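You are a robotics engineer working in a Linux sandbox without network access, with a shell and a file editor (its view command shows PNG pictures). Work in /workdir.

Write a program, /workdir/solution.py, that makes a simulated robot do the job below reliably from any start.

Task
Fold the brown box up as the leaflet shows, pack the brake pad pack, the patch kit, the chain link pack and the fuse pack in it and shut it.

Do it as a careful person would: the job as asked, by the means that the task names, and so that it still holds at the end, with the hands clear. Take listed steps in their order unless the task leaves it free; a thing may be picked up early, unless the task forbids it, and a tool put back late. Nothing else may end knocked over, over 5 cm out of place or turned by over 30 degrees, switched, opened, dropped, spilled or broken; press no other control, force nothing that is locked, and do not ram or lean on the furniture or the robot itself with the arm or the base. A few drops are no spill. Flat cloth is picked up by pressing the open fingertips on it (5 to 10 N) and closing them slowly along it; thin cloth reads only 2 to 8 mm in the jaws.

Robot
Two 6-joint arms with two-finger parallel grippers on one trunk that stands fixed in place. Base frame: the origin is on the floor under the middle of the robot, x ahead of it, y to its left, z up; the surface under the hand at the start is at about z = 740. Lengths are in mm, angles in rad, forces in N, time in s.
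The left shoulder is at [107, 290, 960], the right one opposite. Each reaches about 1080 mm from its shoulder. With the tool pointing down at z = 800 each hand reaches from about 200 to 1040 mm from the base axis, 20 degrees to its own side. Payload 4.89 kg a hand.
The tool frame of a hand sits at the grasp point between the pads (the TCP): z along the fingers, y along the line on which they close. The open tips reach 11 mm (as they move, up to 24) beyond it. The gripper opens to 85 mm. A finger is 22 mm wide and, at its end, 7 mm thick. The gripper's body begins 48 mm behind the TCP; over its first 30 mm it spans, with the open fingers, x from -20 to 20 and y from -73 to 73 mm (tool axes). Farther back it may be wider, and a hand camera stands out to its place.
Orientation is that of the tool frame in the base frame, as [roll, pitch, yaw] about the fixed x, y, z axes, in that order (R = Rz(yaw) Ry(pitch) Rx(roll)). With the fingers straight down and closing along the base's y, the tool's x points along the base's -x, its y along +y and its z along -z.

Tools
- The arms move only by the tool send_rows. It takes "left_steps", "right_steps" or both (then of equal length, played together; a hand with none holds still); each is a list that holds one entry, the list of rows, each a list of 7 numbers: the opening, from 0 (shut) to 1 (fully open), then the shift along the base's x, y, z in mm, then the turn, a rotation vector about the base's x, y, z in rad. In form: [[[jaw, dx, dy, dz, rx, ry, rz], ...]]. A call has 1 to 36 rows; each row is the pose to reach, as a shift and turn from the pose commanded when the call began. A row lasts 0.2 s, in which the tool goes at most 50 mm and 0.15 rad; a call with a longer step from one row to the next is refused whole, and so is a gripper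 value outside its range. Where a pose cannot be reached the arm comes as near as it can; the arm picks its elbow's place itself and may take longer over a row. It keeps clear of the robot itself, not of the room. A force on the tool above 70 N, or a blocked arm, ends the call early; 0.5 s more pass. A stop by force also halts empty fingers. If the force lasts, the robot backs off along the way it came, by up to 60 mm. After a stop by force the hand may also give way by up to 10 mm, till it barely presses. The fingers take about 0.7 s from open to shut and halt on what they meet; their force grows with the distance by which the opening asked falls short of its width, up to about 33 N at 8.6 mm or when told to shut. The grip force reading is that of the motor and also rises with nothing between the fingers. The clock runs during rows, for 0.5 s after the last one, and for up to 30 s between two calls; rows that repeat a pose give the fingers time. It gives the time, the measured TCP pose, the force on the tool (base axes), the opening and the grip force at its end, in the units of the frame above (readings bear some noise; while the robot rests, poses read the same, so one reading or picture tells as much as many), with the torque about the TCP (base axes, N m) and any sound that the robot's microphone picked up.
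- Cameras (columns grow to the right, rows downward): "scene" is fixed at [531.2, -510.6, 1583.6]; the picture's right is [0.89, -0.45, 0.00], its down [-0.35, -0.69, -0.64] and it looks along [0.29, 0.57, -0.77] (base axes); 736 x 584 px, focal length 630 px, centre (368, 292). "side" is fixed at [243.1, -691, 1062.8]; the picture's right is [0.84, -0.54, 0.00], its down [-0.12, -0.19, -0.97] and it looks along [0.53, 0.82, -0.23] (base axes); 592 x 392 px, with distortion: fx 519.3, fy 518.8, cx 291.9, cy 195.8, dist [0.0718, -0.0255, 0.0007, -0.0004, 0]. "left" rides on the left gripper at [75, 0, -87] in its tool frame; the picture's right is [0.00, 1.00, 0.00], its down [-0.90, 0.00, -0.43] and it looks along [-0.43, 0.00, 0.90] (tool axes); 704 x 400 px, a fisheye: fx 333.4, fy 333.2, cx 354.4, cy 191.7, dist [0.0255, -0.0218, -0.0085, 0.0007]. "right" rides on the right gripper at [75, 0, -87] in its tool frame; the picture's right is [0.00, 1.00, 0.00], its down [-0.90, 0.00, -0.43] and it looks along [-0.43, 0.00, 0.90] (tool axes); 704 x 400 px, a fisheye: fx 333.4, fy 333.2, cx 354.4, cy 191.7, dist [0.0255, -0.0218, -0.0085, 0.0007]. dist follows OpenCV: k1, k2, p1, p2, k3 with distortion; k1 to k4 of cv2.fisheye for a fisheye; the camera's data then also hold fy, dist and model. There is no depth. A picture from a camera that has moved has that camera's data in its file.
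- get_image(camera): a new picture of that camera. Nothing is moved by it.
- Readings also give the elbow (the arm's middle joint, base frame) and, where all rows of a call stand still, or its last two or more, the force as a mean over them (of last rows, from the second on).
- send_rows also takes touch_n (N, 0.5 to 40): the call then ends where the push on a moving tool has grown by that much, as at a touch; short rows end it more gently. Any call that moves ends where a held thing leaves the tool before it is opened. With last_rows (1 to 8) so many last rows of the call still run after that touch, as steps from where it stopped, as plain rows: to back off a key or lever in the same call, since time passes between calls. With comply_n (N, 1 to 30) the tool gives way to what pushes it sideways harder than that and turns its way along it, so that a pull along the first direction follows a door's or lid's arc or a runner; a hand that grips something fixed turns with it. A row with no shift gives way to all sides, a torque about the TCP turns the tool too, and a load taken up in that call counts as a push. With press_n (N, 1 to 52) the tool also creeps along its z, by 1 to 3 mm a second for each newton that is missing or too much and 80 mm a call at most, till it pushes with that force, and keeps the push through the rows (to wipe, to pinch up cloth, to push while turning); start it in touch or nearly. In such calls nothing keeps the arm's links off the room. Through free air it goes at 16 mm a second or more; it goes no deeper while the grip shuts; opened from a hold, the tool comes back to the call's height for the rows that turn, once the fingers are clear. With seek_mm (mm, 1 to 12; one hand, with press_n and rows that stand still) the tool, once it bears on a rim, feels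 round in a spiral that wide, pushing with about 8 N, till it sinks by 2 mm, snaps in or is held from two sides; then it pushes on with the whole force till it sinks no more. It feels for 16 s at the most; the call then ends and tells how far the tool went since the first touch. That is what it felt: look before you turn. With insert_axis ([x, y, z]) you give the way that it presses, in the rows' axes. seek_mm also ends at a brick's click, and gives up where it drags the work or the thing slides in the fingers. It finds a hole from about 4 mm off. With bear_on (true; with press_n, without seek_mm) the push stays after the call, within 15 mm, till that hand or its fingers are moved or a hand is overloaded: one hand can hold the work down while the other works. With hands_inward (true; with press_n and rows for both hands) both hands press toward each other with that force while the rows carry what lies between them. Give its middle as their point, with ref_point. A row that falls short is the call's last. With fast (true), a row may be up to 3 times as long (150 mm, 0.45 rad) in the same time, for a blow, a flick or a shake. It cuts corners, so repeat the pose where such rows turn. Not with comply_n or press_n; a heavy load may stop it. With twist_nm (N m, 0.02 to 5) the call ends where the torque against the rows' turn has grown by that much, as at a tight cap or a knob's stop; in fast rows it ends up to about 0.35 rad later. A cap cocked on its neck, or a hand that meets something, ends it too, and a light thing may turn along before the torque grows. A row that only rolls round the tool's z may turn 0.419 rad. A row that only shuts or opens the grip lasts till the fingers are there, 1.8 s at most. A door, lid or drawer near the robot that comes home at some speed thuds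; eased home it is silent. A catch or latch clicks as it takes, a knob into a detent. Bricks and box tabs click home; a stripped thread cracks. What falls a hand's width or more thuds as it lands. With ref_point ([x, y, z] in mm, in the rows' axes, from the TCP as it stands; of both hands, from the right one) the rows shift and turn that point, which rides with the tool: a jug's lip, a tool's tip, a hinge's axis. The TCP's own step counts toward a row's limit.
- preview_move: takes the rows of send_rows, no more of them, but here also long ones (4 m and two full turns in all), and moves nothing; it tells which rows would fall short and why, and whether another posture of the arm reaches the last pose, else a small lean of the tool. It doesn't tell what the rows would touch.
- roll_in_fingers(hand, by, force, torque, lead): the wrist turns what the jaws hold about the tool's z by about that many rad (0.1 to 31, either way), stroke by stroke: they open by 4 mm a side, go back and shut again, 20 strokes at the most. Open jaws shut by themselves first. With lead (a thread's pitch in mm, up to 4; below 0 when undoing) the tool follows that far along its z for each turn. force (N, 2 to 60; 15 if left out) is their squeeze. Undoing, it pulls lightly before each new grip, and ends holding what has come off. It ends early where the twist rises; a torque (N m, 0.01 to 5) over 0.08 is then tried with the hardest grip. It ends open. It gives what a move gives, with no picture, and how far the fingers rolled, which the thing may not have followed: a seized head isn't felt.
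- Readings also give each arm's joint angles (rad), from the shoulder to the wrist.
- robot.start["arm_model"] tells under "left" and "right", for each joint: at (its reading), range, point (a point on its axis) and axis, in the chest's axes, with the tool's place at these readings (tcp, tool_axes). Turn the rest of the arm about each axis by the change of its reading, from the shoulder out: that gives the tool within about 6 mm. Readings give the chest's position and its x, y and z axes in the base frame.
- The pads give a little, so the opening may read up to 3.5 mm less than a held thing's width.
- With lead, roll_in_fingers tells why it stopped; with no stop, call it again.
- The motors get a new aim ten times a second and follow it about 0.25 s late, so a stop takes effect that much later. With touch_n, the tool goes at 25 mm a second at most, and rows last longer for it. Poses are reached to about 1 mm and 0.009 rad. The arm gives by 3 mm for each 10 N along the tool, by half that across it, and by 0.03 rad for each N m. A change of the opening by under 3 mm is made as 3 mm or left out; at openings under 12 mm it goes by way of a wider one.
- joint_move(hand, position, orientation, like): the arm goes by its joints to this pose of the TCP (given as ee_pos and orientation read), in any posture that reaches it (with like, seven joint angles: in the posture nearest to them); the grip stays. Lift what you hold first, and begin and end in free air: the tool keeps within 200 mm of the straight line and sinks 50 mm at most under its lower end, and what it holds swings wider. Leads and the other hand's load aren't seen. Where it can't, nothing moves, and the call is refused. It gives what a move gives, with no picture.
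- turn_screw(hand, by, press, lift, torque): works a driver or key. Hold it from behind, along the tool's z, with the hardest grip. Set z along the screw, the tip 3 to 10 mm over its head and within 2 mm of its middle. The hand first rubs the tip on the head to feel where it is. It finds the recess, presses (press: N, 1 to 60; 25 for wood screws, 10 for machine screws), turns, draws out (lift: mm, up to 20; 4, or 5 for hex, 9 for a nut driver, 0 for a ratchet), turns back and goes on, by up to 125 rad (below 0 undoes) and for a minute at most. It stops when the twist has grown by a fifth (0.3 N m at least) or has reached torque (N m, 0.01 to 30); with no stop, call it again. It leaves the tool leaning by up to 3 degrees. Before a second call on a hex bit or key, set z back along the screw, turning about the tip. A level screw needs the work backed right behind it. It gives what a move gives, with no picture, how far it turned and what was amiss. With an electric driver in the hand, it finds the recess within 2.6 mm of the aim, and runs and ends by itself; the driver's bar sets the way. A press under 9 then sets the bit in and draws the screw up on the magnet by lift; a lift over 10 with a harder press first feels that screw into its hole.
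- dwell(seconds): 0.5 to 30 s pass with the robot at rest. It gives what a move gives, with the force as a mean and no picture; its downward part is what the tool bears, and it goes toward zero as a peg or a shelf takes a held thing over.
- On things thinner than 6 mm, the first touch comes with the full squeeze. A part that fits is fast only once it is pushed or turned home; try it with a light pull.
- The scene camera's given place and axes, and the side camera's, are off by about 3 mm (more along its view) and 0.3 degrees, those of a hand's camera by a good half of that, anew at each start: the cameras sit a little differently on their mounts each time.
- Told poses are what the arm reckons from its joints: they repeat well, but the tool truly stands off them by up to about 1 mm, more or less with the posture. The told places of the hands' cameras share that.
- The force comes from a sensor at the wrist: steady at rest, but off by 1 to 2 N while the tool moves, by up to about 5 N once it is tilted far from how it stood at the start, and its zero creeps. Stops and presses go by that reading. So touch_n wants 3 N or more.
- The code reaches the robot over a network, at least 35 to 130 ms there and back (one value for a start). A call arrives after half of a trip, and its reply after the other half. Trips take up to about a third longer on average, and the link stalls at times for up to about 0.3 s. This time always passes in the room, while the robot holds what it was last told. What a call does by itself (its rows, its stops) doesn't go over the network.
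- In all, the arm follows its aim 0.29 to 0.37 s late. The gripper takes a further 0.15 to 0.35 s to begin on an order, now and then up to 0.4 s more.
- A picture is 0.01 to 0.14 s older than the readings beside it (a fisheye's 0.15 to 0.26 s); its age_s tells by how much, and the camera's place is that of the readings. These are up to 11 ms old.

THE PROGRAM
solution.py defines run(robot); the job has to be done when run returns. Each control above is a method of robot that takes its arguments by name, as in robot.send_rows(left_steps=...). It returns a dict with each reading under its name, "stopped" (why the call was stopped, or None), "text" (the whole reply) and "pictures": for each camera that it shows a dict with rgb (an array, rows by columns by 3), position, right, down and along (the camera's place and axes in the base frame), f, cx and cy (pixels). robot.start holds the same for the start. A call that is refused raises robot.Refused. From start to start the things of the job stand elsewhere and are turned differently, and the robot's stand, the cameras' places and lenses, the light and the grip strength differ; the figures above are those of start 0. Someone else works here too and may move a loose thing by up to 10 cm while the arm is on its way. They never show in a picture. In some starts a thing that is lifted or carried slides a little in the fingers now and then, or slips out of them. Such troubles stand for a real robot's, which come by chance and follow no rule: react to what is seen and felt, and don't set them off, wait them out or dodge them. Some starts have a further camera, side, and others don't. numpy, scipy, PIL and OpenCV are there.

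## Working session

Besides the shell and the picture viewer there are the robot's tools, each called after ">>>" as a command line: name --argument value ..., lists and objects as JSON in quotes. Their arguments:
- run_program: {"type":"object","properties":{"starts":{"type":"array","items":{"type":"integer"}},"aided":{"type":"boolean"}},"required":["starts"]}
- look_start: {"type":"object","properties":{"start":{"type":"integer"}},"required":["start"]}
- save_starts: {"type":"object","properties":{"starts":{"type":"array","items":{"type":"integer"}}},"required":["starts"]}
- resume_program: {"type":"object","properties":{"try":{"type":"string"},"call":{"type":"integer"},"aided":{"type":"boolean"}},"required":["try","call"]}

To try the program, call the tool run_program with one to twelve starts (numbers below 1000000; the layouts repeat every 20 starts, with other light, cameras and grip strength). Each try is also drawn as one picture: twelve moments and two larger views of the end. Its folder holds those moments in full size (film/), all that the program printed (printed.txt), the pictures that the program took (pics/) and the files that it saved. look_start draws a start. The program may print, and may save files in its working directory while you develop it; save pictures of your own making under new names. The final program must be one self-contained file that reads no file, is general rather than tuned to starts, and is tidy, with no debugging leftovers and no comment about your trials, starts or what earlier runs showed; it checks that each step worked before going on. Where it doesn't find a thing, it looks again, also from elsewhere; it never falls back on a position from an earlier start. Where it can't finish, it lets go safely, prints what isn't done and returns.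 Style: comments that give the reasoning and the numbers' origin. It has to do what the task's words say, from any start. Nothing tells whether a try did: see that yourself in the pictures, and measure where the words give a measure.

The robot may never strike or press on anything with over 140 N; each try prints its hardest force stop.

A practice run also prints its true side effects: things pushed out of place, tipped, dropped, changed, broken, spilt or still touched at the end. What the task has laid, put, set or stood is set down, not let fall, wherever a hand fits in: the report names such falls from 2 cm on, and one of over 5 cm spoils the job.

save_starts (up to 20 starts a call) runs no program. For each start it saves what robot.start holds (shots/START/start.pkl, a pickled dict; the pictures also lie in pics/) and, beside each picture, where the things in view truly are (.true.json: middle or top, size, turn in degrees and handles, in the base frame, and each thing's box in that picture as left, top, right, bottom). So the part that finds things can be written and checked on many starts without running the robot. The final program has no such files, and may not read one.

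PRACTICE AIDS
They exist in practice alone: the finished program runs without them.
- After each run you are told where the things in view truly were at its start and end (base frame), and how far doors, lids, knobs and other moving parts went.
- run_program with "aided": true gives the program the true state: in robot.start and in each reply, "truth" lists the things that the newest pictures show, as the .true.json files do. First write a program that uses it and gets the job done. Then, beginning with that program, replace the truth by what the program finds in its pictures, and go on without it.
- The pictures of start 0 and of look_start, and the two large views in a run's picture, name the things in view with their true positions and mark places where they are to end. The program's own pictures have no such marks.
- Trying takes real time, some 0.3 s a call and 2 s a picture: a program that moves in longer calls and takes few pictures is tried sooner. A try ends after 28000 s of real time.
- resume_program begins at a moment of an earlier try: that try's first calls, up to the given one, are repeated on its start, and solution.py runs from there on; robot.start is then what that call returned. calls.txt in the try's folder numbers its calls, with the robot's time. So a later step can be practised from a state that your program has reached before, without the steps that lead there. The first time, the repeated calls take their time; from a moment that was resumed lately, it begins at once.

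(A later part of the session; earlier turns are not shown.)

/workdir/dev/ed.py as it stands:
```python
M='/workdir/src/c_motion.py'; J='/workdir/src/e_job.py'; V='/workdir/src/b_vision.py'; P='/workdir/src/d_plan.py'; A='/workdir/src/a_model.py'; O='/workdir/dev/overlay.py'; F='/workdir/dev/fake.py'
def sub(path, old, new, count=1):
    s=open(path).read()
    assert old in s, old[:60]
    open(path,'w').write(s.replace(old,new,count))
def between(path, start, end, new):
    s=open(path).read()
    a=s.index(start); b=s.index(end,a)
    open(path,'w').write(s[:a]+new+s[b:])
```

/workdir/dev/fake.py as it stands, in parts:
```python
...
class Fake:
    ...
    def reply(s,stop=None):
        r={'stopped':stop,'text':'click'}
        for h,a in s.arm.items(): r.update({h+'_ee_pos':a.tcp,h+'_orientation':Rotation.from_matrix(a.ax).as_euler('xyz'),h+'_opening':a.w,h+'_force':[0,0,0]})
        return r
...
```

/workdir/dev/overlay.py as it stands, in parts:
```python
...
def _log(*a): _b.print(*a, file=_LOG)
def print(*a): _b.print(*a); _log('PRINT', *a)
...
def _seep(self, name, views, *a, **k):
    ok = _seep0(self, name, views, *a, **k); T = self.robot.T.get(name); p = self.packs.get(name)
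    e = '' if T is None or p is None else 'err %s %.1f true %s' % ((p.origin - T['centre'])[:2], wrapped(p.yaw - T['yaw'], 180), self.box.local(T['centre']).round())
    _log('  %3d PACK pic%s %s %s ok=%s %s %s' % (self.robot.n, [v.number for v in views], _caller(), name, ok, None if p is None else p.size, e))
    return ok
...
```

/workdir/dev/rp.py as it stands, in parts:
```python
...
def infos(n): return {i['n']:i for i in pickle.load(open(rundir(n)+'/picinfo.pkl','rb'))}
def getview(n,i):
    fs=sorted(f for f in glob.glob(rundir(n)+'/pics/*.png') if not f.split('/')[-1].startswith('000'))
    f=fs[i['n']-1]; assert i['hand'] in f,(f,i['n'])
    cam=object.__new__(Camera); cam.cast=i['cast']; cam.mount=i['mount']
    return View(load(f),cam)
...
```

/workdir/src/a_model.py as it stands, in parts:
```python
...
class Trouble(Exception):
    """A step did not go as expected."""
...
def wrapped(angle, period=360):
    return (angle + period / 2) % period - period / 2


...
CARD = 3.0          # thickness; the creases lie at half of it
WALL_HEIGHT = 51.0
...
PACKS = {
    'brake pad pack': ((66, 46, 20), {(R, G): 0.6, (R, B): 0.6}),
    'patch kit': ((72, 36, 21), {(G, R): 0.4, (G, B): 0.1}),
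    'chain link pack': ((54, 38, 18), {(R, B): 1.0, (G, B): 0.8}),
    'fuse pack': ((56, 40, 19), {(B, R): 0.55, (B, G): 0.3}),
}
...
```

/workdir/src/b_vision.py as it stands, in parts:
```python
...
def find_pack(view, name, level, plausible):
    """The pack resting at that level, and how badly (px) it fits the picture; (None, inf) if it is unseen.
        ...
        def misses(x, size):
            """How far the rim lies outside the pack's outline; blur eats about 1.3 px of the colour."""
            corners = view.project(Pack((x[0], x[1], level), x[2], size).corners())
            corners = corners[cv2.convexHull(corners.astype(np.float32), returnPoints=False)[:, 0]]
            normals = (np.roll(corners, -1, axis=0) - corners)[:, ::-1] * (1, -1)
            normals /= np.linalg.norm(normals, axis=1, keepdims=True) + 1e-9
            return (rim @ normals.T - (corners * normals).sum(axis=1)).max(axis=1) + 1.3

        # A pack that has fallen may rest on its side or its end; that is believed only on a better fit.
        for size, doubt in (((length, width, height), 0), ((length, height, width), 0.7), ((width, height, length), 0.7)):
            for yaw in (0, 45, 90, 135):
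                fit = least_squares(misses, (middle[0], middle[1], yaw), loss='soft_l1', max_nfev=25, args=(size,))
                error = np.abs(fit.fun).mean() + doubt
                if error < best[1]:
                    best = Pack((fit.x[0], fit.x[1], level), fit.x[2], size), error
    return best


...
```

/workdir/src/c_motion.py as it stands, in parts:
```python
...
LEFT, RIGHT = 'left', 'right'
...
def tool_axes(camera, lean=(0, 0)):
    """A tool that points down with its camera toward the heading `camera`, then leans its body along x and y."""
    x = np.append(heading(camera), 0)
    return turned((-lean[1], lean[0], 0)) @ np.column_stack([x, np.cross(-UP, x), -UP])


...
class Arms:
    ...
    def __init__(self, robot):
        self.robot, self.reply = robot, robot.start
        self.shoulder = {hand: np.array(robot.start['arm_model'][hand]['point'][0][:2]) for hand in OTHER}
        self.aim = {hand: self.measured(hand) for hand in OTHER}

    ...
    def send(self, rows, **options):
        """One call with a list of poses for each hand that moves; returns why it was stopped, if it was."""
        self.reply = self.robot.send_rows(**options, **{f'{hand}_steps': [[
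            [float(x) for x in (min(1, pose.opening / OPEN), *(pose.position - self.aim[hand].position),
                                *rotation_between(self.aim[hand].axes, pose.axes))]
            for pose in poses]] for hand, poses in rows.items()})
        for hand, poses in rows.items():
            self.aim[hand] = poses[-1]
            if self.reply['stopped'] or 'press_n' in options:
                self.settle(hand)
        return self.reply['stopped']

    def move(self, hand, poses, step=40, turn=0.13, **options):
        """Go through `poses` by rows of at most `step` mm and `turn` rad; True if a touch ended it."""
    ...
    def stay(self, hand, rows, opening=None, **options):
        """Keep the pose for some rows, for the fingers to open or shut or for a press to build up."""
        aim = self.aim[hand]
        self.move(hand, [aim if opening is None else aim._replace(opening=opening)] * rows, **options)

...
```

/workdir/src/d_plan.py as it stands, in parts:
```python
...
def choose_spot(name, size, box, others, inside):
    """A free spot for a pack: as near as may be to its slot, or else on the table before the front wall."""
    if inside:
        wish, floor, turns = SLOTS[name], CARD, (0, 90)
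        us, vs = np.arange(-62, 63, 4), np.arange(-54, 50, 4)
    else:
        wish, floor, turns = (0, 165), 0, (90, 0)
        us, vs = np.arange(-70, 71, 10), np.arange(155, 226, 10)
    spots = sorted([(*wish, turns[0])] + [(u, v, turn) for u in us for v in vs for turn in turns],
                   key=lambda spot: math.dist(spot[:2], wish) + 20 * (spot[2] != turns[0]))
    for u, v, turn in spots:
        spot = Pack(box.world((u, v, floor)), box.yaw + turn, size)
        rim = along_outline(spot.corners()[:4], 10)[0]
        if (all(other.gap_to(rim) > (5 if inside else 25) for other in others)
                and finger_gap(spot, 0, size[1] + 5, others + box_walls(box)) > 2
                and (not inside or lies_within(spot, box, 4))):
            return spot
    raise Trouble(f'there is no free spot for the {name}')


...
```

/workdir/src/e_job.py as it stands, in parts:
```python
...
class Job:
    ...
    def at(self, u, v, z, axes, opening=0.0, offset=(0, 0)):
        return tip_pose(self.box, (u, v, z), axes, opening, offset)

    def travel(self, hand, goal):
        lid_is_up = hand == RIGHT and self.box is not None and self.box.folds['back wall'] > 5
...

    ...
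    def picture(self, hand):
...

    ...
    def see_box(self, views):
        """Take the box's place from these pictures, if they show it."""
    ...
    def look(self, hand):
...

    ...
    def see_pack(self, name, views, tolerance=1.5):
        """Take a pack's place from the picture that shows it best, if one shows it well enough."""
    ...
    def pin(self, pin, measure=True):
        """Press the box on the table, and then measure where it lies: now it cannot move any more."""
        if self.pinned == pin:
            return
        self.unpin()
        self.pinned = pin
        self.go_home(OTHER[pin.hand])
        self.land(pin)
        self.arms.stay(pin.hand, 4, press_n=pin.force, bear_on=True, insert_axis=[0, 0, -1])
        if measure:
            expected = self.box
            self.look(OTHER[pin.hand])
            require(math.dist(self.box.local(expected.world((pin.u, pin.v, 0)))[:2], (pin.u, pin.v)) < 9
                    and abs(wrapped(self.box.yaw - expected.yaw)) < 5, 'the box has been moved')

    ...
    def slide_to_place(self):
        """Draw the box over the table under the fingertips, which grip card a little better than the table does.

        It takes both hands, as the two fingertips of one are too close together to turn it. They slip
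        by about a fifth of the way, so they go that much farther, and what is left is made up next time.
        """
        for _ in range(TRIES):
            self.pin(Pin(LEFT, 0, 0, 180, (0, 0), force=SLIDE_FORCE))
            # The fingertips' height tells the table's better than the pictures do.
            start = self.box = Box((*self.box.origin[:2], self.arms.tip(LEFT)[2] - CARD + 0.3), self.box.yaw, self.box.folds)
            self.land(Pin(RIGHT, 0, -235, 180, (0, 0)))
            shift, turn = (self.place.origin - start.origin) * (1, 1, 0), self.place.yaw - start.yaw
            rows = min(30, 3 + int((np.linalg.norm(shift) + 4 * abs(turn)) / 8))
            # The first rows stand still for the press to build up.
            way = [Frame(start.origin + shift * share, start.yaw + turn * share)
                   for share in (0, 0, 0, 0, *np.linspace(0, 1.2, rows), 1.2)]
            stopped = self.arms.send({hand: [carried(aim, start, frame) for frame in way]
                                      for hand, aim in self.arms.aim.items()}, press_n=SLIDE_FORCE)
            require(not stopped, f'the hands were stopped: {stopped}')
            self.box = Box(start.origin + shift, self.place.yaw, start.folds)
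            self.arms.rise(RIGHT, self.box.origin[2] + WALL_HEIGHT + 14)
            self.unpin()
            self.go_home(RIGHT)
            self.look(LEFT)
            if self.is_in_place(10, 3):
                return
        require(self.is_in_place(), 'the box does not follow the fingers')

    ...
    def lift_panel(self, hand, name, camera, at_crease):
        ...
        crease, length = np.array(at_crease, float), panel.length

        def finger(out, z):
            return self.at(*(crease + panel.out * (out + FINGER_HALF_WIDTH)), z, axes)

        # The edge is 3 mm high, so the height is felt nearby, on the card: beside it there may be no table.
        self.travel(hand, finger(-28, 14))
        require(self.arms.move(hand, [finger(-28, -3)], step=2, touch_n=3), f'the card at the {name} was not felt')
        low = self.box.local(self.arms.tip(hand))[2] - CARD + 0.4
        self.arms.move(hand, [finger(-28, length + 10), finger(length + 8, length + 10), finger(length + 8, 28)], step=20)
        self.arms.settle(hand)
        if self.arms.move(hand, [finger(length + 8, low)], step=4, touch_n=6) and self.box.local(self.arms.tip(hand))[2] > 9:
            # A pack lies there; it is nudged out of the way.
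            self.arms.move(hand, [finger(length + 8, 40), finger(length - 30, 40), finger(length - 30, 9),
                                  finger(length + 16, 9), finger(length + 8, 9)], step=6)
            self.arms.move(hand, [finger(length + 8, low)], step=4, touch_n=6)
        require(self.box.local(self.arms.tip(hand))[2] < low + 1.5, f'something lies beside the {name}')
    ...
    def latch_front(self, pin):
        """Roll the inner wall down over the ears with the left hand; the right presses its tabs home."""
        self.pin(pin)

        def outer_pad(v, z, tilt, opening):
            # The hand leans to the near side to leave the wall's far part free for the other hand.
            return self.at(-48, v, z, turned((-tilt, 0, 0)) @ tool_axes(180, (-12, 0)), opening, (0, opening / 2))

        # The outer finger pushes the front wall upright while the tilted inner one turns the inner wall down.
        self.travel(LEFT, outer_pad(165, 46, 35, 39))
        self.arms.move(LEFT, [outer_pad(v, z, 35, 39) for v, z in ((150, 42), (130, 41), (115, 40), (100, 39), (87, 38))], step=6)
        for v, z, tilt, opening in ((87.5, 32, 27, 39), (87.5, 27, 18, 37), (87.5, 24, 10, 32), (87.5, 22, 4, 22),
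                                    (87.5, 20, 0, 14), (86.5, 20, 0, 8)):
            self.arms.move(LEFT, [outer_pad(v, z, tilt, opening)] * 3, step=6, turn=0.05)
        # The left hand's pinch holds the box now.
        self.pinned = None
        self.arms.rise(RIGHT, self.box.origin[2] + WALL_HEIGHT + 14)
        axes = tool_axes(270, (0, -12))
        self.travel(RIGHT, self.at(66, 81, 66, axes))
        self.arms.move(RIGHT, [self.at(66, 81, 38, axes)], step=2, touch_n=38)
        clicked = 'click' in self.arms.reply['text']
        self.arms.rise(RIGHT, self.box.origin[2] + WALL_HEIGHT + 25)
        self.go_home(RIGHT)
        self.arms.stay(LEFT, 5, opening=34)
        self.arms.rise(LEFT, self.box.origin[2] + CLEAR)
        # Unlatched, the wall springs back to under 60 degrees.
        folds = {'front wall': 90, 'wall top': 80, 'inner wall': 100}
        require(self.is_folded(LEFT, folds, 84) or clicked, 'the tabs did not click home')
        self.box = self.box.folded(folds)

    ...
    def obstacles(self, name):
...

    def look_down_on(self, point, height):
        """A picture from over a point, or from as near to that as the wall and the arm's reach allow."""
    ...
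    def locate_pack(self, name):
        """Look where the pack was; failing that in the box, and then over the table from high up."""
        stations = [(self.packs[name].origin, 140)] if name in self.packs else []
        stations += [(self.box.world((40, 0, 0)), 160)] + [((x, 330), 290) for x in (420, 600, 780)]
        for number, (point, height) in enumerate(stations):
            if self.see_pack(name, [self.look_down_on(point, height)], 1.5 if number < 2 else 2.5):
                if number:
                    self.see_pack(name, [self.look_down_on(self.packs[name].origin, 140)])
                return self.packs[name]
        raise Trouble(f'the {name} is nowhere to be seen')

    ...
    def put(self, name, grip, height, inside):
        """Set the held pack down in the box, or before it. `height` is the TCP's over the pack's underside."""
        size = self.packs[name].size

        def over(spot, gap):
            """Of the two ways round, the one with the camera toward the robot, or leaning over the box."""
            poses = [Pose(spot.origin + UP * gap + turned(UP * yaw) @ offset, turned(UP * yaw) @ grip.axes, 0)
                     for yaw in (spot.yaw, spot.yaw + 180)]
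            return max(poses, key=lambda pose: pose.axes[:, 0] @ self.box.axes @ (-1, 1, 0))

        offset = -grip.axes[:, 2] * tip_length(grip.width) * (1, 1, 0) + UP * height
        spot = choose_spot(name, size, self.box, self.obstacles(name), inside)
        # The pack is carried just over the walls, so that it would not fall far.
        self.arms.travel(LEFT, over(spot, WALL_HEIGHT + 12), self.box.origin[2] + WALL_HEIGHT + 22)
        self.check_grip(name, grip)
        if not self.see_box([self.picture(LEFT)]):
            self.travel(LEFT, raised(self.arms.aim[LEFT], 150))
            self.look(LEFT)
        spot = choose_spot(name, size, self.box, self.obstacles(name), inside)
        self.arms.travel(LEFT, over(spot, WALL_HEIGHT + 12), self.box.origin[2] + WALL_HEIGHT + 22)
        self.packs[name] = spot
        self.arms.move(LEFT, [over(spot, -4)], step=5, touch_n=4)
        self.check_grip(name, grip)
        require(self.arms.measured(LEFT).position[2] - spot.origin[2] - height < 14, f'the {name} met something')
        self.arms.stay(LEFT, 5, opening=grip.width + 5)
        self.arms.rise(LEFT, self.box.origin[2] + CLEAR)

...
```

View /workdir/v/b.png

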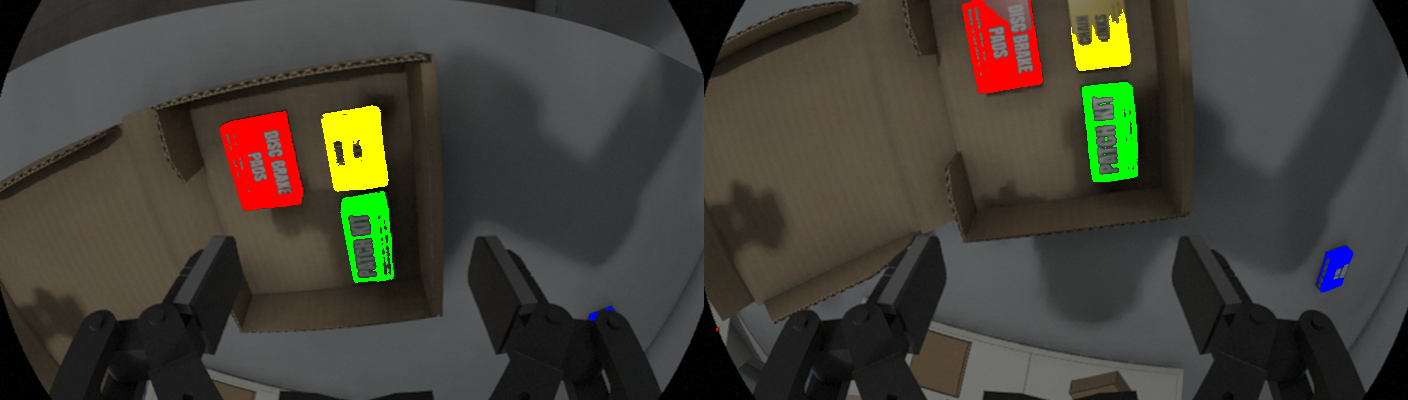

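```bash
cd /workdir && PYTHONPATH=dev python3 - <<'EOF'
from ed import *
sub(V,'''"""How far the rim lies outside the pack's outline; blur eats about 1.3 px of the colour."""''',
 '''"""How far the rim lies outside the pack's outline, with x[3] px of the colour lost in the blur."""''')
sub(V,".max(axis=1) + 1.3",".max(axis=1) + x[3]")
sub(V,"least_squares(misses, (middle[0], middle[1], yaw), loss='soft_l1', max_nfev=25, args=(size,))",
 """least_squares(misses, (*middle[:2], yaw, 1), bounds=([-np.inf] * 3 + [-1], [np.inf] * 3 + [2]),
                                    loss='soft_l1', max_nfev=25, args=(size,))""")
sub(A,"{(R, G): 0.6, (R, B): 0.6}","{(R, G): 0.5, (R, B): 0.5}")
sub(A,"{(R, B): 1.0, (G, B): 0.8}","{(R, B): 0.75, (G, B): 0.65}")
sub(M,"        for hand, poses in rows.items():\n","        self.clicks += self.reply['text'].count('click')\n        for hand, poses in rows.items():\n")
sub(M,"self.robot, self.reply = robot, robot.start","self.robot, self.reply, self.clicks = robot, robot.start, 0")
sub(J,"""        self.arms.move(RIGHT, [self.at(66, 81, 38, axes)], step=2, touch_n=38)
        clicked = 'click' in self.arms.reply['text']
""","""        # The tabs take 28 N; with the arm's give, aiming 19 mm too deep presses with 35.
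        clicks = self.arms.clicks
        self.arms.move(RIGHT, [self.at(66, 81, 33, axes)] * 4, step=2, touch_n=45)
""")
sub(J,"or clicked, 'the tabs","or self.arms.clicks >= clicks + 2, 'the tabs")
sub(J,"self.arms.stay(pin.hand, 4, press_n","self.arms.stay(pin.hand, 6, press_n")
sub(J,"[2] - CARD + 0.4","[2] - CARD")
between(J,"        if not self.see_box([self.picture(LEFT)]):\n            self.travel(LEFT, raised","        self.packs[name] = spot","""        if inside:
            if not self.see_box([self.picture(LEFT)]):
                self.travel(LEFT, self.at(-40, 150, 200, tool_axes(180)))
                self.look(LEFT)
            spot = choose_spot(name, size, self.box, self.obstacles(name), inside)
            self.arms.travel(LEFT, over(spot, WALL_HEIGHT + 12), self.box.origin[2] + WALL_HEIGHT + 22)
""")
between(J,"            if self.see_pack(name, [self.look_down_on(point, height)]","        raise Trouble(f'the {name} is nowhere","""            view = self.look_down_on(point, height)
            if self.see_pack(name, [view], 1.5 if number < 2 else 2.5):
                if number:
                    view = self.look_down_on(self.packs[name].origin, 140)
                # The other packs matter as obstacles.
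                for each in PACKS:
                    self.see_pack(each, [view], 1)
                return self.packs[name]
""")
sub(O,"    _log('  %3d PACK","    if ok or len(a) == 0 or a[0] != 1: _log('  %3d PACK")
EOF
cat > dev/pall.py <<'EOF'
from rp import *
for n in sys.argv[1:]:
  I=infos(n); E=[]
  for k,i in I.items():
    if not any(w in i['who'] for w in ('look_down','pick','survey')): continue
    v=getview(n,i)
    for name in PACKS:
        T=i['T'].get(name)
        z=743 if T and T['centre'][2]-PACKS[name][0][2]/2>741.6 else 740
        p,e=find_pack(v,name,z,lambda p:np.hypot(p[0]-60,p[1]-420)<1050)
        if T is None:
            if e<2.5: print(n,k,i['who'],name,'not in truth',round(e,2),p.origin)
            continue
        if p is None: continue
        d=np.linalg.norm((p.origin-T['centre'])[:2]); a=wrapped(p.yaw-T['yaw'],180); E.append((e,d,abs(a)))
        if e<2.5 and (d>4.5 or abs(a)>5 or p.size[2]>25): print(n,k,i['who'],name,'e%.2f d%.1f a%.1f'%(e,d,a),p.size)
  E=np.array(E); print(n,len(E),'median',np.median(E,0).round(2).tolist())
EOF
OMP_NUM_THREADS=1 python3 dev/pall.py 25 27_13 27_6 27_9
```

```text
25 1 survey:728 patch kit e0.74 d7.6 a-0.9 [72. 36. 21.]
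25 1 survey:728 fuse pack e0.49 d4.6 a-2.4 [56. 40. 19.]
25 2 survey:728 chain link pack e0.24 d4.5 a0.3 [54. 38. 18.]
25 34 look_down_on:1026 patch kit e2.20 d7.2 a-24.9 [72. 36. 21.]
25 37 look_down_on:1026 patch kit e0.50 d6.4 a-2.7 [72. 36. 21.]
25 46 look_down_on:1026 brake pad pack e2.18 d6.5 a-7.0 [66. 46. 20.]
25 39 median [0.5, 1.73, 0.5]
27_13 1 survey:773 patch kit e0.22 d6.5 a-0.6 [72. 36. 21.]
27_13 48 look_down_on:1120 fuse pack e1.04 d8.1 a30.3 [56. 40. 19.]
27_13 49 look_down_on:1120 chain link pack e1.65 d9.2 a-4.8 [54. 18. 38.]
27_13 57 look_down_on:1120 chain link pack e2.37 d7.8 a0.7 [54. 38. 18.]
27_13 58 look_down_on:1120 chain link pack e1.38 d10.4 a-13.1 [54. 38. 18.]
27_13 59 median [0.44, 1.56, 0.48]
27_6 1 survey:773 brake pad pack e0.25 d6.1 a0.3 [66. 46. 20.]
27_6 1 survey:773 patch kit e0.82 d5.8 a1.2 [72. 36. 21.]
27_6 1 survey:773 chain link pack e0.25 d5.1 a-1.1 [54. 38. 18.]
27_6 1 survey:773 fuse pack e0.24 d5.0 a0.3 [56. 40. 19.]
27_6 2 survey:773 brake pad pack e0.53 d4.7 a-2.0 [66. 46. 20.]
27_6 2 survey:773 fuse pack e0.15 d4.7 a-1.5 [56. 40. 19.]
27_6 44 pick:1141 patch kit e1.98 d23.3 a-0.6 [72. 36. 21.]
27_6 54 pick:1141 brake pad pack e1.19 d16.9 a-0.0 [66. 46. 20.]
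27_6 44 median [0.55, 2.01, 0.56]
27_9 40 look_down_on:1120 fuse pack e2.47 d28.0 a-88.9 [56. 40. 19.]
27_9 53 median [0.49, 1.28, 0.41]
```

```bash
cd /workdir && ls && cat mk && wc -l src/*.py
```

```text
dev
lg
mk
pics
runs
shots
sm
solution.py
src
start0
tr.py
v
#!/usr/bin/env python3
"""./mk [final] | ./mk [--tries N] [--until STEP] [--resume RUN STEP]"""
import sys, glob, pickle
a = sys.argv[1:]
src = ''.join(open(f).read() for f in sorted(glob.glob('/workdir/src/*.py')))
if a[:1] != ['final']:
    res = until = None
    if '--resume' in a:
        i = a.index('--resume'); n = a[i + 1].split('_'); d = glob.glob('/workdir/runs/%03d_start%s' % (int(n[0]), n[1] if n[1:] else '*'))[0]
        S = pickle.load(open(d + '/states.pkl', 'rb')); res = [s for k, s in S.items() if a[i + 2] in k][0]
        print('resume try', d.split('/')[-1], 'call', res['n'], res['what'])
    if '--until' in a: until = a[a.index('--until') + 1]
    src += '\n_RESUME = %r\n_UNTIL = %r\n' % (res, until) + open('/workdir/dev/overlay.py').read()
    if '--tries' in a: src += '\n_do0.__globals__["STEP_TRIES"] = %s\n' % a[a.index('--tries') + 1]
    if '--extra' in a: src += open(a[a.index('--extra') + 1]).read()
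compile(src, 'solution.py', 'exec')
open('/workdir/solution.py', 'w').write(src)
  171 src/a_model.py
  277 src/b_vision.py
  138 src/c_motion.py
  129 src/d_plan.py
  621 src/e_job.py
 1336 total
```

```bash
cd /workdir && cat src/a_model.py src/b_vision.py
```

```text
"""Fold a mailer box up from its flat blank, pack four packs in it and shut it.

The blank is light and slides under 0.3 N, so one hand pins it to the table while the other folds.
The hand cameras measure the box anew after every pinning and check every fold.

Lengths are in mm, angles in degrees, forces in N. The box's frame has its origin on the table under
the middle of the box's floor: u points to the far side wall, v to the front wall (the left hand's
end, with the lid at the right hand's end) and z up.
"""
import math
import re
from collections import namedtuple

import cv2
import numpy as np
from scipy.optimize import least_squares
from scipy.spatial.transform import Rotation

UP = np.array([0.0, 0.0, 1.0])


class Trouble(Exception):
    """A step did not go as expected."""


def require(condition, complaint):
    if not condition:
        raise Trouble(complaint)


def turned(rotation_vector):
    """Rotation matrix for a rotation vector given in degrees."""
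    return cv2.Rodrigues(np.radians(np.asarray(rotation_vector, float)))[0]


def heading(angle):
    return np.array([math.cos(math.radians(angle)), math.sin(math.radians(angle))])


def wrapped(angle, period=360):
    return (angle + period / 2) % period - period / 2


def along_outline(corners, spacing):
    """Points about `spacing` apart round a closed outline, and the outline's direction at each."""
    points, directions = [], []
    for a, b in zip(corners, np.roll(corners, -1, axis=0)):
        length = np.linalg.norm(b - a)
        count = max(1, round(length / spacing))
        points += [a + (b - a) * (i + 0.5) / count for i in range(count)]
        directions += [(b - a) / length] * count
    return np.array(points), np.array(directions)


# ------------------------------------------------------------------------------------------------
# The things. Their sizes were measured on pictures of them.
# ------------------------------------------------------------------------------------------------

CARD = 3.0          # thickness; the creases lie at half of it
WALL_HEIGHT = 51.0
HALF_U, HALF_V = 96.5, 86.5     # the floor, from its middle to the creases

# A panel turns up about the crease through `hinge`; flat, it extends `length` from there along `out`.
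Panel = namedtuple('Panel', 'parent hinge out length outline')


def cut_blank():
    """The blank's panels, parents first, with their outlines as they lie flat."""
    panels = {}

    def add(name, parent, hinge, out, outline):
        hinge, out, outline = (np.array(x, float) for x in (hinge, out, outline))
        panels[name] = Panel(parent, hinge, out, ((outline - hinge) @ out).max(), outline)

    def mirrored(half):
        return half + [(-u, v) for u, v in reversed(half)]

    add('floor', None, (0, 0), (0, 1), mirrored([(HALF_U, -HALF_V), (HALF_U, HALF_V)]))
    add('front wall', 'floor', (0, HALF_V), (0, 1), mirrored([(HALF_U, HALF_V), (HALF_U, 136)]))
    add('wall top', 'front wall', (0, 136), (0, 1), mirrored([(93.5, 136), (93.5, 142)]))
    add('inner wall', 'wall top', (0, 142), (0, 1), mirrored([(93.5, 142), (90.5, 190)]))
    add('back wall', 'floor', (0, -HALF_V), (0, -1), mirrored([(HALF_U, -HALF_V), (HALF_U, -135.7)]))
    add('lid', 'back wall', (0, -135.7), (0, -1), mirrored([(92, -135.7), (92, -298.7)]))
    add('flap', 'lid', (0, -298.7), (0, -1), mirrored([(87, -298.7), (76, -339)]))
    for which, sign in (('near', -1), ('far', 1)):
        def sided(outline):
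            return [(sign * u, v) for u, v in outline]

        side = f'{which} side'
        add(side, 'floor', (sign * HALF_U, 0), (sign, 0),
            sided([(HALF_U, -83.3), (145.5, -83.3), (145.5, 83.3), (HALF_U, 83.3)]))
        add(f'{which} back ear', side, (sign * 121, -83.3), (0, -1),
            sided([(99.2, -83.3), (143.5, -83.3), (143.5, -122), (134, -138.7), (99.2, -138.7)]))
        add(f'{which} front ear', side, (sign * 121, 83.3), (0, 1),
            sided([(99.2, 83.3), (143.5, 83.3), (143.5, 123), (134, 142), (99.2, 142)]))
        add(f'{which} wing', 'lid', (sign * 92, -230), (sign, 0),
            sided([(92, -142), (104, -145.3), (115, -154), (133, -186), (133, -275.5), (92, -291.5)]))
    return panels


PANELS = cut_blank()
RIMS = {name: along_outline(panel.outline, 6) for name, panel in PANELS.items()}

# Length, width and height, and the colour as the least log ratios of one channel to another.
R, G, B = range(3)
PACKS = {
    'brake pad pack': ((66, 46, 20), {(R, G): 0.5, (R, B): 0.5}),
    'patch kit': ((72, 36, 21), {(G, R): 0.4, (G, B): 0.1}),
    'chain link pack': ((54, 38, 18), {(R, B): 0.75, (G, B): 0.65}),
    'fuse pack': ((56, 40, 19), {(B, R): 0.55, (B, G): 0.3}),
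}


class Frame:
    """A place on the table: an origin and a turn about the vertical."""

    def __init__(self, origin, yaw):
        self.origin, self.yaw = np.array(origin, float), yaw
        self.axes = turned(UP * yaw)

    def world(self, points):
        return np.asarray(points, float) @ self.axes.T + self.origin

    def local(self, points):
        return (np.asarray(points, float) - self.origin) @ self.axes


class Box(Frame):
    """Where the box lies and how far each crease is folded."""

    def __init__(self, origin, yaw, folds=()):
        super().__init__(origin, yaw)
        self.folds = {**dict.fromkeys(PANELS, 0.0), **dict(folds)}

    def folded(self, folds):
        return Box(self.origin, self.yaw, {**self.folds, **folds})

    def placements(self):
        """For each panel the turn and shift that take it from the flat blank into the base frame."""
        placed = {None: (self.axes, self.origin + UP * CARD / 2)}
        for name, panel in PANELS.items():
            axes, shift = placed[panel.parent]
            fold = turned(np.array([panel.out[1], -panel.out[0], 0]) * self.folds[name])
            hinge = np.append(panel.hinge, 0)
            placed[name] = (axes @ fold, shift + axes @ (hinge - fold @ hinge))
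        del placed[None]
        return placed

    def rims(self):
        """Points round all panels at mid thickness, with the rim's direction and the panel's normal."""
        parts = [(RIMS[name][0] @ axes[:, :2].T + shift, RIMS[name][1] @ axes[:, :2].T,
                  np.tile(axes[:, 2], (len(RIMS[name][0]), 1)))
                 for name, (axes, shift) in self.placements().items()]
        return [np.concatenate(part) for part in zip(*parts)]


class Pack(Frame):
    """A pack as it rests: the origin under its middle, `size` along its own axes, longest side first."""

    def __init__(self, origin, yaw, size):
        super().__init__(origin, yaw)
        self.size = np.array(size, float)

    def corners(self):
        return self.world([self.size * (x, y, z) for z in (0, 1)
                           for x, y in ((-0.5, -0.5), (0.5, -0.5), (0.5, 0.5), (-0.5, 0.5))])

    def gap_to(self, points):
        """How far the nearest of these points lies outside the pack, seen from above."""
        outside = np.abs(self.local(points)[:, :2]) - self.size[:2] / 2
        return (np.linalg.norm(np.maximum(outside, 0), axis=1) + np.minimum(outside.max(axis=1), 0)).min()


# ------------------------------------------------------------------------------------------------
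# Seeing
# ------------------------------------------------------------------------------------------------

CARD_WARMTH = 0.48      # log(red / blue) of the card over the grey table's, in light and shadow alike
DARK = 38               # below this brightness lie the black fingers and the lens's rim
MOUNT_SPREAD = np.array([2, 2, 3, 0.2, 0.2, 0.2])   # how far a hand camera may sit off its told place


def log_colour(picture):
    """The logarithm makes colour ratios independent of shadows; the 6 keeps black from being noise."""
    return np.log(cv2.GaussianBlur(picture['rgb'].astype(np.float32), (0, 0), 0.7) + 6)


def read(image, pixels, outside=0.0):
    """Sample an image at a 2-d array of pixel positions."""
    pixels = (pixels - 0.5).astype(np.float32)
    return cv2.remap(image, pixels[..., 0], pixels[..., 1], cv2.INTER_LINEAR, borderValue=outside)


class Camera:
    """What is learnt about one hand camera: its colour cast and how it sits on its mount."""

    def __init__(self, picture):
        # The commonest near-grey colour of a picture of the table is the table's own.
        colour = log_colour(picture)
        lit = colour[colour.mean(axis=2) > math.log(1.5 * DARK)]
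        warmth = lit[:, R] - lit[:, B]
        counts, bins = np.histogram(warmth, np.arange(-0.36, 0.25, 0.03))
        grey = np.median(lit[np.abs(warmth - bins[counts.argmax()] - 0.015) < 0.03], axis=0)
        self.cast = grey - grey.mean()
        self.mount = np.zeros(6)    # a shift and a turn, in the camera's own axes


class View:
    """One picture of a hand's fisheye camera."""

    def __init__(self, picture, camera):
        self.picture, self.camera = picture, camera
        self.position = np.array(picture['position'], float)
        self.axes = np.array([picture['right'], picture['down'], picture['along']], float)
        self.colour = log_colour(picture) - camera.cast
        self.light = self.colour.mean(axis=2)
        self.lit = (self.light > math.log(DARK + 6)).astype(np.float32)
        warmth = self.colour[..., R] - self.colour[..., B]
        # 1 on card and 0 on the table; the red and the yellow pack are far warmer than card.
        self.card = (np.clip(warmth / CARD_WARMTH, 0, 1) * (warmth < 2 * CARD_WARMTH)).astype(np.float32)

    def project(self, points, mount=None):
        mount = self.camera.mount if mount is None else mount
        seen = ((points - self.position) @ self.axes.T - mount[:3]) @ turned(mount[3:])
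        radius = np.hypot(seen[..., 0], seen[..., 1]) + 1e-9
        angle = np.arctan2(radius, seen[..., 2])
        # The lens's polynomial holds within the picture, which ends at 1.1 rad.
        bent = angle * np.polyval([*self.picture['dist'][::-1], 1], np.minimum(angle, 1.2) ** 2)
        return (seen[..., :2] * (bent / radius)[..., None] * (self.picture['f'], self.picture['fy'])
                + (self.picture['cx'], self.picture['cy']))

    def normals(self, points, directions):
        """In the picture, the unit vectors across lines that pass through the points."""
        across = (self.project(points + directions) - self.project(points))[:, ::-1] * (1, -1)
        return across / (np.linalg.norm(across, axis=1, keepdims=True) + 1e-9)

    def on_level(self, pixels, z):
        """The points at height z that these pixels show (the lens taken as ideal: a first guess)."""
        bent = (np.asarray(pixels, float) - (self.picture['cx'], self.picture['cy'])) / self.picture['f']
        angle = np.linalg.norm(bent, axis=-1, keepdims=True) + 1e-9
        rays = np.concatenate([bent / angle * np.sin(angle), np.cos(angle)], axis=-1) @ self.axes
        return self.position + rays * (z - self.position[2]) / np.minimum(rays[..., 2:], -0.1)

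    def silhouette(self, box):
        mask = np.zeros(self.card.shape, np.float32)
        for name, (axes, shift) in box.placements().items():
            outline = self.project(RIMS[name][0] @ axes[:, :2].T + shift) - 0.5
            cv2.fillPoly(mask, [np.round(outline * 8).astype(np.int32)], 1, shift=3)
        # The closing covers the slits between the panels.
        return cv2.morphologyEx(mask, cv2.MORPH_CLOSE, np.ones((5, 5), np.uint8))


def table_grid(centre, half_size, cell):
    """Points on the level of `centre`, x along the first index and y along the second."""
    offsets = np.arange(-half_size, half_size + cell / 2, cell)
    x, y = np.meshgrid(offsets, offsets, indexing='ij')
    return np.stack([x, y, 0 * x], axis=-1) + centre


def spot_box(views, guess, shift, turn):
    """Coarse search within `shift` and `turn` of a guess: card inside the outline, none round it."""
    cell, size = 5, 400     # the blank reaches 350 from the box's origin
    turns = np.arange(-turn, turn + 1, 3)
    scores = 0
    for view in views:
        pixels = view.project(table_grid(guess.origin, size + shift, cell))
        seen = read((view.card - 0.5) * view.lit, pixels)
        # The box as it would cover the table from this camera.
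        shape = np.zeros((2 * size // cell + 1,) * 2, np.float32)
        for name, (axes, offset) in guess.placements().items():
            corners = PANELS[name].outline @ axes[:, :2].T + offset - view.position
            corners *= (guess.origin[2] - view.position[2]) / np.minimum(corners[:, 2:], -20)
            cells = (corners + view.position - guess.origin + size)[:, 1::-1] / cell
            cv2.fillPoly(shape, [np.round(cells * 8).astype(np.int32)], 1, shift=3)
        template = 3 * shape - 2 * cv2.dilate(shape, np.ones((9, 9), np.uint8))
        middle = (size / cell, size / cell)
        scores = scores + np.array([cv2.matchTemplate(
            seen, cv2.warpAffine(template, cv2.getRotationMatrix2D(middle, float(angle), 1), shape.shape),
            cv2.TM_CCORR) for angle in turns])
    k, i, j = np.unravel_index(scores.argmax(), scores.shape)
    return Box(guess.origin + (i * cell - shift, j * cell - shift, 0), wrapped(guess.yaw + turns[k]), guess.folds)


# The rim points `index` on the panel faces `face` were seen at `pixels`, with these outward normals.
Marks = namedtuple('Marks', 'index face pixels normals expected')


def find_marks(view, box, search):
    """Where the card gives way to the table, within `search` pixels of the box's expected outline."""
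    points, directions, faces = box.rims()
    pixels, normals = view.project(points), view.normals(points, directions)
    probes = pixels[:, None] + normals[:, None] * np.array([-3, 3, -7, 7])[:, None]
    covered = read(view.silhouette(box), probes, outside=0.5)
    outward = np.where(covered[:, 0] > covered[:, 1], 1, -1)
    on_outline = ((np.abs(covered[:, 0] - covered[:, 1]) > 0.9) & (covered[:, 2:].min(axis=1) == 0)
                  & (read(view.lit, probes).min(axis=1) > 0.5))
    index = np.flatnonzero(on_outline)
    if not len(index):
        return Marks(index, np.zeros(0), np.zeros((0, 2)), np.zeros((0, 2)), 0)
    normals = normals[index] * outward[index, None]
    # Of the card's two faces, the outline follows the one that lies farther out in the picture.
    half = (view.project(points[index] + faces[index] * CARD / 2) - pixels[index])
    face = np.sign((half * normals).sum(axis=1))
    pixels = pixels[index] + half * face[:, None]

    offsets = np.arange(-search - 3, search + 3.1, 0.5)
    line = pixels[:, None] + normals[:, None] * offsets[:, None]
    card, lit = read(view.card, line, outside=0.5), read(view.lit, line)
    # A crossing of the half level counts if there is card 3 px inside it and bare table 3 px outside.
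    before, after = card[:, 6:-7], card[:, 7:-6]
    crossing = ((before >= 0.5) & (after < 0.5) & (card[:, :-13] > 0.7) & (card[:, 13:] < 0.3)
                & (lit[:, 13:] > 0.9))
    found = offsets[6:-7] + 0.5 * (before - 0.5) / np.maximum(before - after, 1e-6)
    nearest = np.where(crossing, np.abs(found), np.inf).argmin(axis=1)
    rows = np.flatnonzero(crossing.any(axis=1))
    pixels = pixels[rows] + normals[rows] * found[rows, nearest[rows], None]
    return Marks(index[rows], face[rows], pixels, normals[rows], len(index))


# `spread` is the uncertainty of the box's place, `share` the part of the outline found where expected.
Fit = namedtuple('Fit', 'box mounts matched share spread')


def fit_box(views, guess, loose, level=False, cameras=()):
    """Fit the box's outline to the pictures.

    loose: the folds to fit, each with how far it may be off the guess.
    level: also fit the table's height.
    cameras: also fit how these sit on their mounts.
    """
    spreads = np.concatenate([[50, 50, 30 if level else 1e-3, 20], list(loose.values()),
                              *[MOUNT_SPREAD] * len(cameras)])

    def unpack(scaled):
        x = scaled * spreads
        folds = {name: guess.folds[name] + change for name, change in zip(loose, x[4:])}
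        mounts = dict(zip(cameras, x[4 + len(loose):].reshape(-1, 6)))
        return Box(guess.origin + x[:3], guess.yaw + x[3], {**guess.folds, **folds}), mounts

    def misses(scaled):
        box, mounts = unpack(scaled)
        points, _, faces = box.rims()
        return np.concatenate([
            ((view.project(points[m.index] + faces[m.index] * m.face[:, None] * CARD / 2,
                           mounts.get(view.camera)) - m.pixels) * m.normals).sum(axis=1)
            for view, m in zip(views, marks)])

    scaled = np.zeros(len(spreads))
    for search in (14, 8, 4, 3):
        marks = [find_marks(view, unpack(scaled)[0], search) for view in views]
        miss = misses(scaled)
        slopes = np.array([(misses(scaled + 1e-4 * unit) - miss) / 1e-4 for unit in np.eye(len(scaled))]).T
        change = np.zeros(len(scaled))
        for _ in range(6):
            # Cauchy weights mute stray marks. Neighbouring marks share their errors, so four count as one.
            weights = 0.25 / (1 + ((miss + slopes @ change) / (search / 4)) ** 2)
            information = slopes.T @ (slopes * weights[:, None]) + np.eye(len(scaled))
            change = -np.linalg.solve(information, slopes.T @ (weights * miss) + scaled)
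        scaled = scaled + change
    matched = int((np.abs(misses(scaled)) < 1.5).sum())
    x, y, _, yaw = np.sqrt(np.diag(np.linalg.inv(information)))[:4] * spreads[:4]
    return Fit(*unpack(scaled), matched, matched / max(1, sum(m.expected for m in marks)),
               max(x, y, math.radians(yaw) * HALF_U))


def find_pack(view, name, level, plausible):
    """The pack resting at that level, and how badly (px) it fits the picture; (None, inf) if it is unseen.

    plausible: tells for a place whether the pack may be there, as other things share its colour.
    """
    (length, width, height), ratios = PACKS[name]
    mask = np.all([view.colour[..., a] - view.colour[..., b] > least for (a, b), least in ratios.items()], axis=0)
    # The print cuts a pack's colour into pieces, which the closing joins again; specks go first.
    mask = cv2.morphologyEx(cv2.medianBlur(mask.astype(np.uint8), 3), cv2.MORPH_CLOSE, np.ones((7, 7), np.uint8))
    best = None, math.inf
    for contour in cv2.findContours(mask, cv2.RETR_EXTERNAL, cv2.CHAIN_APPROX_SIMPLE)[0]:
        hull = cv2.convexHull(contour)
        middle = view.on_level(hull[:, 0].mean(axis=0), level + height / 2)
        area = cv2.contourArea(hull) * (np.linalg.norm(middle - view.position) / view.picture['f']) ** 2
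        if not 0.25 < area / (length * width) < 2.5 or not plausible(middle):
            continue
        rim = hull[:, 0] + 0.5
        rim = np.concatenate([np.linspace(a, b, 1 + int(np.linalg.norm(b - a) / 3), endpoint=False)
                              for a, b in zip(rim, np.roll(rim, -1, axis=0))])

        def misses(x, size):
            """How far the rim lies outside the pack's outline, with x[3] px of the colour lost in the blur."""
            corners = view.project(Pack((x[0], x[1], level), x[2], size).corners())
            corners = corners[cv2.convexHull(corners.astype(np.float32), returnPoints=False)[:, 0]]
            normals = (np.roll(corners, -1, axis=0) - corners)[:, ::-1] * (1, -1)
            normals /= np.linalg.norm(normals, axis=1, keepdims=True) + 1e-9
            return (rim @ normals.T - (corners * normals).sum(axis=1)).max(axis=1) + x[3]

        # A pack that has fallen may rest on its side or its end; that is believed only on a better fit.
        for size, doubt in (((length, width, height), 0), ((length, height, width), 0.7), ((width, height, length), 0.7)):
            for yaw in (0, 45, 90, 135):
                fit = least_squares(misses, (*middle[:2], yaw, 1), bounds=([-np.inf] * 3 + [-1], [np.inf] * 3 + [2]),
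                                    loss='soft_l1', max_nfev=25, args=(size,))
                error = np.abs(fit.fun).mean() + doubt
                if error < best[1]:
                    best = Pack((fit.x[0], fit.x[1], level), fit.x[2], size), error
    return best


def find_table_edge(views, axis, positions, span, level):
    """Which of `positions` on this base axis has the longest straight drop in brightness over `span`.

    The positions run outward. Beyond the table's front edge lies the dark floor, beyond its left edge
    the shaded gap to the wall. Shadows and things make only short or slanting steps.
    """
    outward, across = np.meshgrid(positions, span, indexing='ij')
    grid = np.stack([outward, across][::1 if axis == 0 else -1] + [0 * across + level], axis=-1)
    drops = []
    for view in views:
        pixels = view.project(grid)
        light, card = read(view.light, pixels, outside=np.nan), read(view.card, pixels)
        on_table = (read(view.lit, pixels) > 0.9) & (card < 0.4)
        drops.append(np.where(on_table[:-4], np.nan_to_num(np.clip(light[:-4] - light[4:], -0.12, 0.12)), 0))
    score = np.hstack(drops).mean(axis=1)
    return positions[score.argmax() + 2], score.max()


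def score_folds(view, candidates, crease):
    """How well each of these boxes, which differ in the angle of one panel's crease, agrees with the picture.

    Two things count alike: card must show wherever a panel covers the table, and the brightness must
    change along the panels' cut edges, which also tells where they stand before other card.
    """
    names = ['lid', 'flap'] if crease == 'back wall' else [crease]   # the back wall hides under the lid
    covers = np.array([view.silhouette(box) > 0 for box in candidates])
    disputed = covers.any(axis=0) & ~covers.all(axis=0)
    evidence = ((view.card - 0.5) * view.lit)[disputed]
    scores = covers[:, disputed] @ evidence / max(disputed.sum(), 1500)
    # The dark cut edge itself is thin; only wide dark areas are fingers.
    fingers = cv2.dilate(cv2.morphologyEx(1 - view.lit, cv2.MORPH_OPEN, np.ones((9, 9))), np.ones((9, 9)))
    for number, box in enumerate(candidates):
        placed, contrasts = box.placements(), []
        for name in names:
            (axes, shift), (points, directions), panel = placed[name], RIMS[name], PANELS[name]
            cut = (points - panel.hinge) @ panel.out > 1
            points, directions = points[cut] @ axes[:, :2].T + shift, directions[cut] @ axes[:, :2].T
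            pixels, normals = view.project(points), view.normals(points, directions)
            line = pixels[:, None] + normals[:, None] * np.array([-4, -1.5, 0, 1.5, 4])[:, None]
            # An edge with no card on either side is a shadow's.
            contrast = np.minimum(np.ptp(read(view.light, line), axis=1) / 0.4, 1) * read(view.card, line).max(axis=1)
            contrasts += [np.where(read(fingers, line, outside=1).max(axis=1) > 0, 0.3, contrast)]
        scores[number] += np.concatenate(contrasts).mean()
    return scores
```

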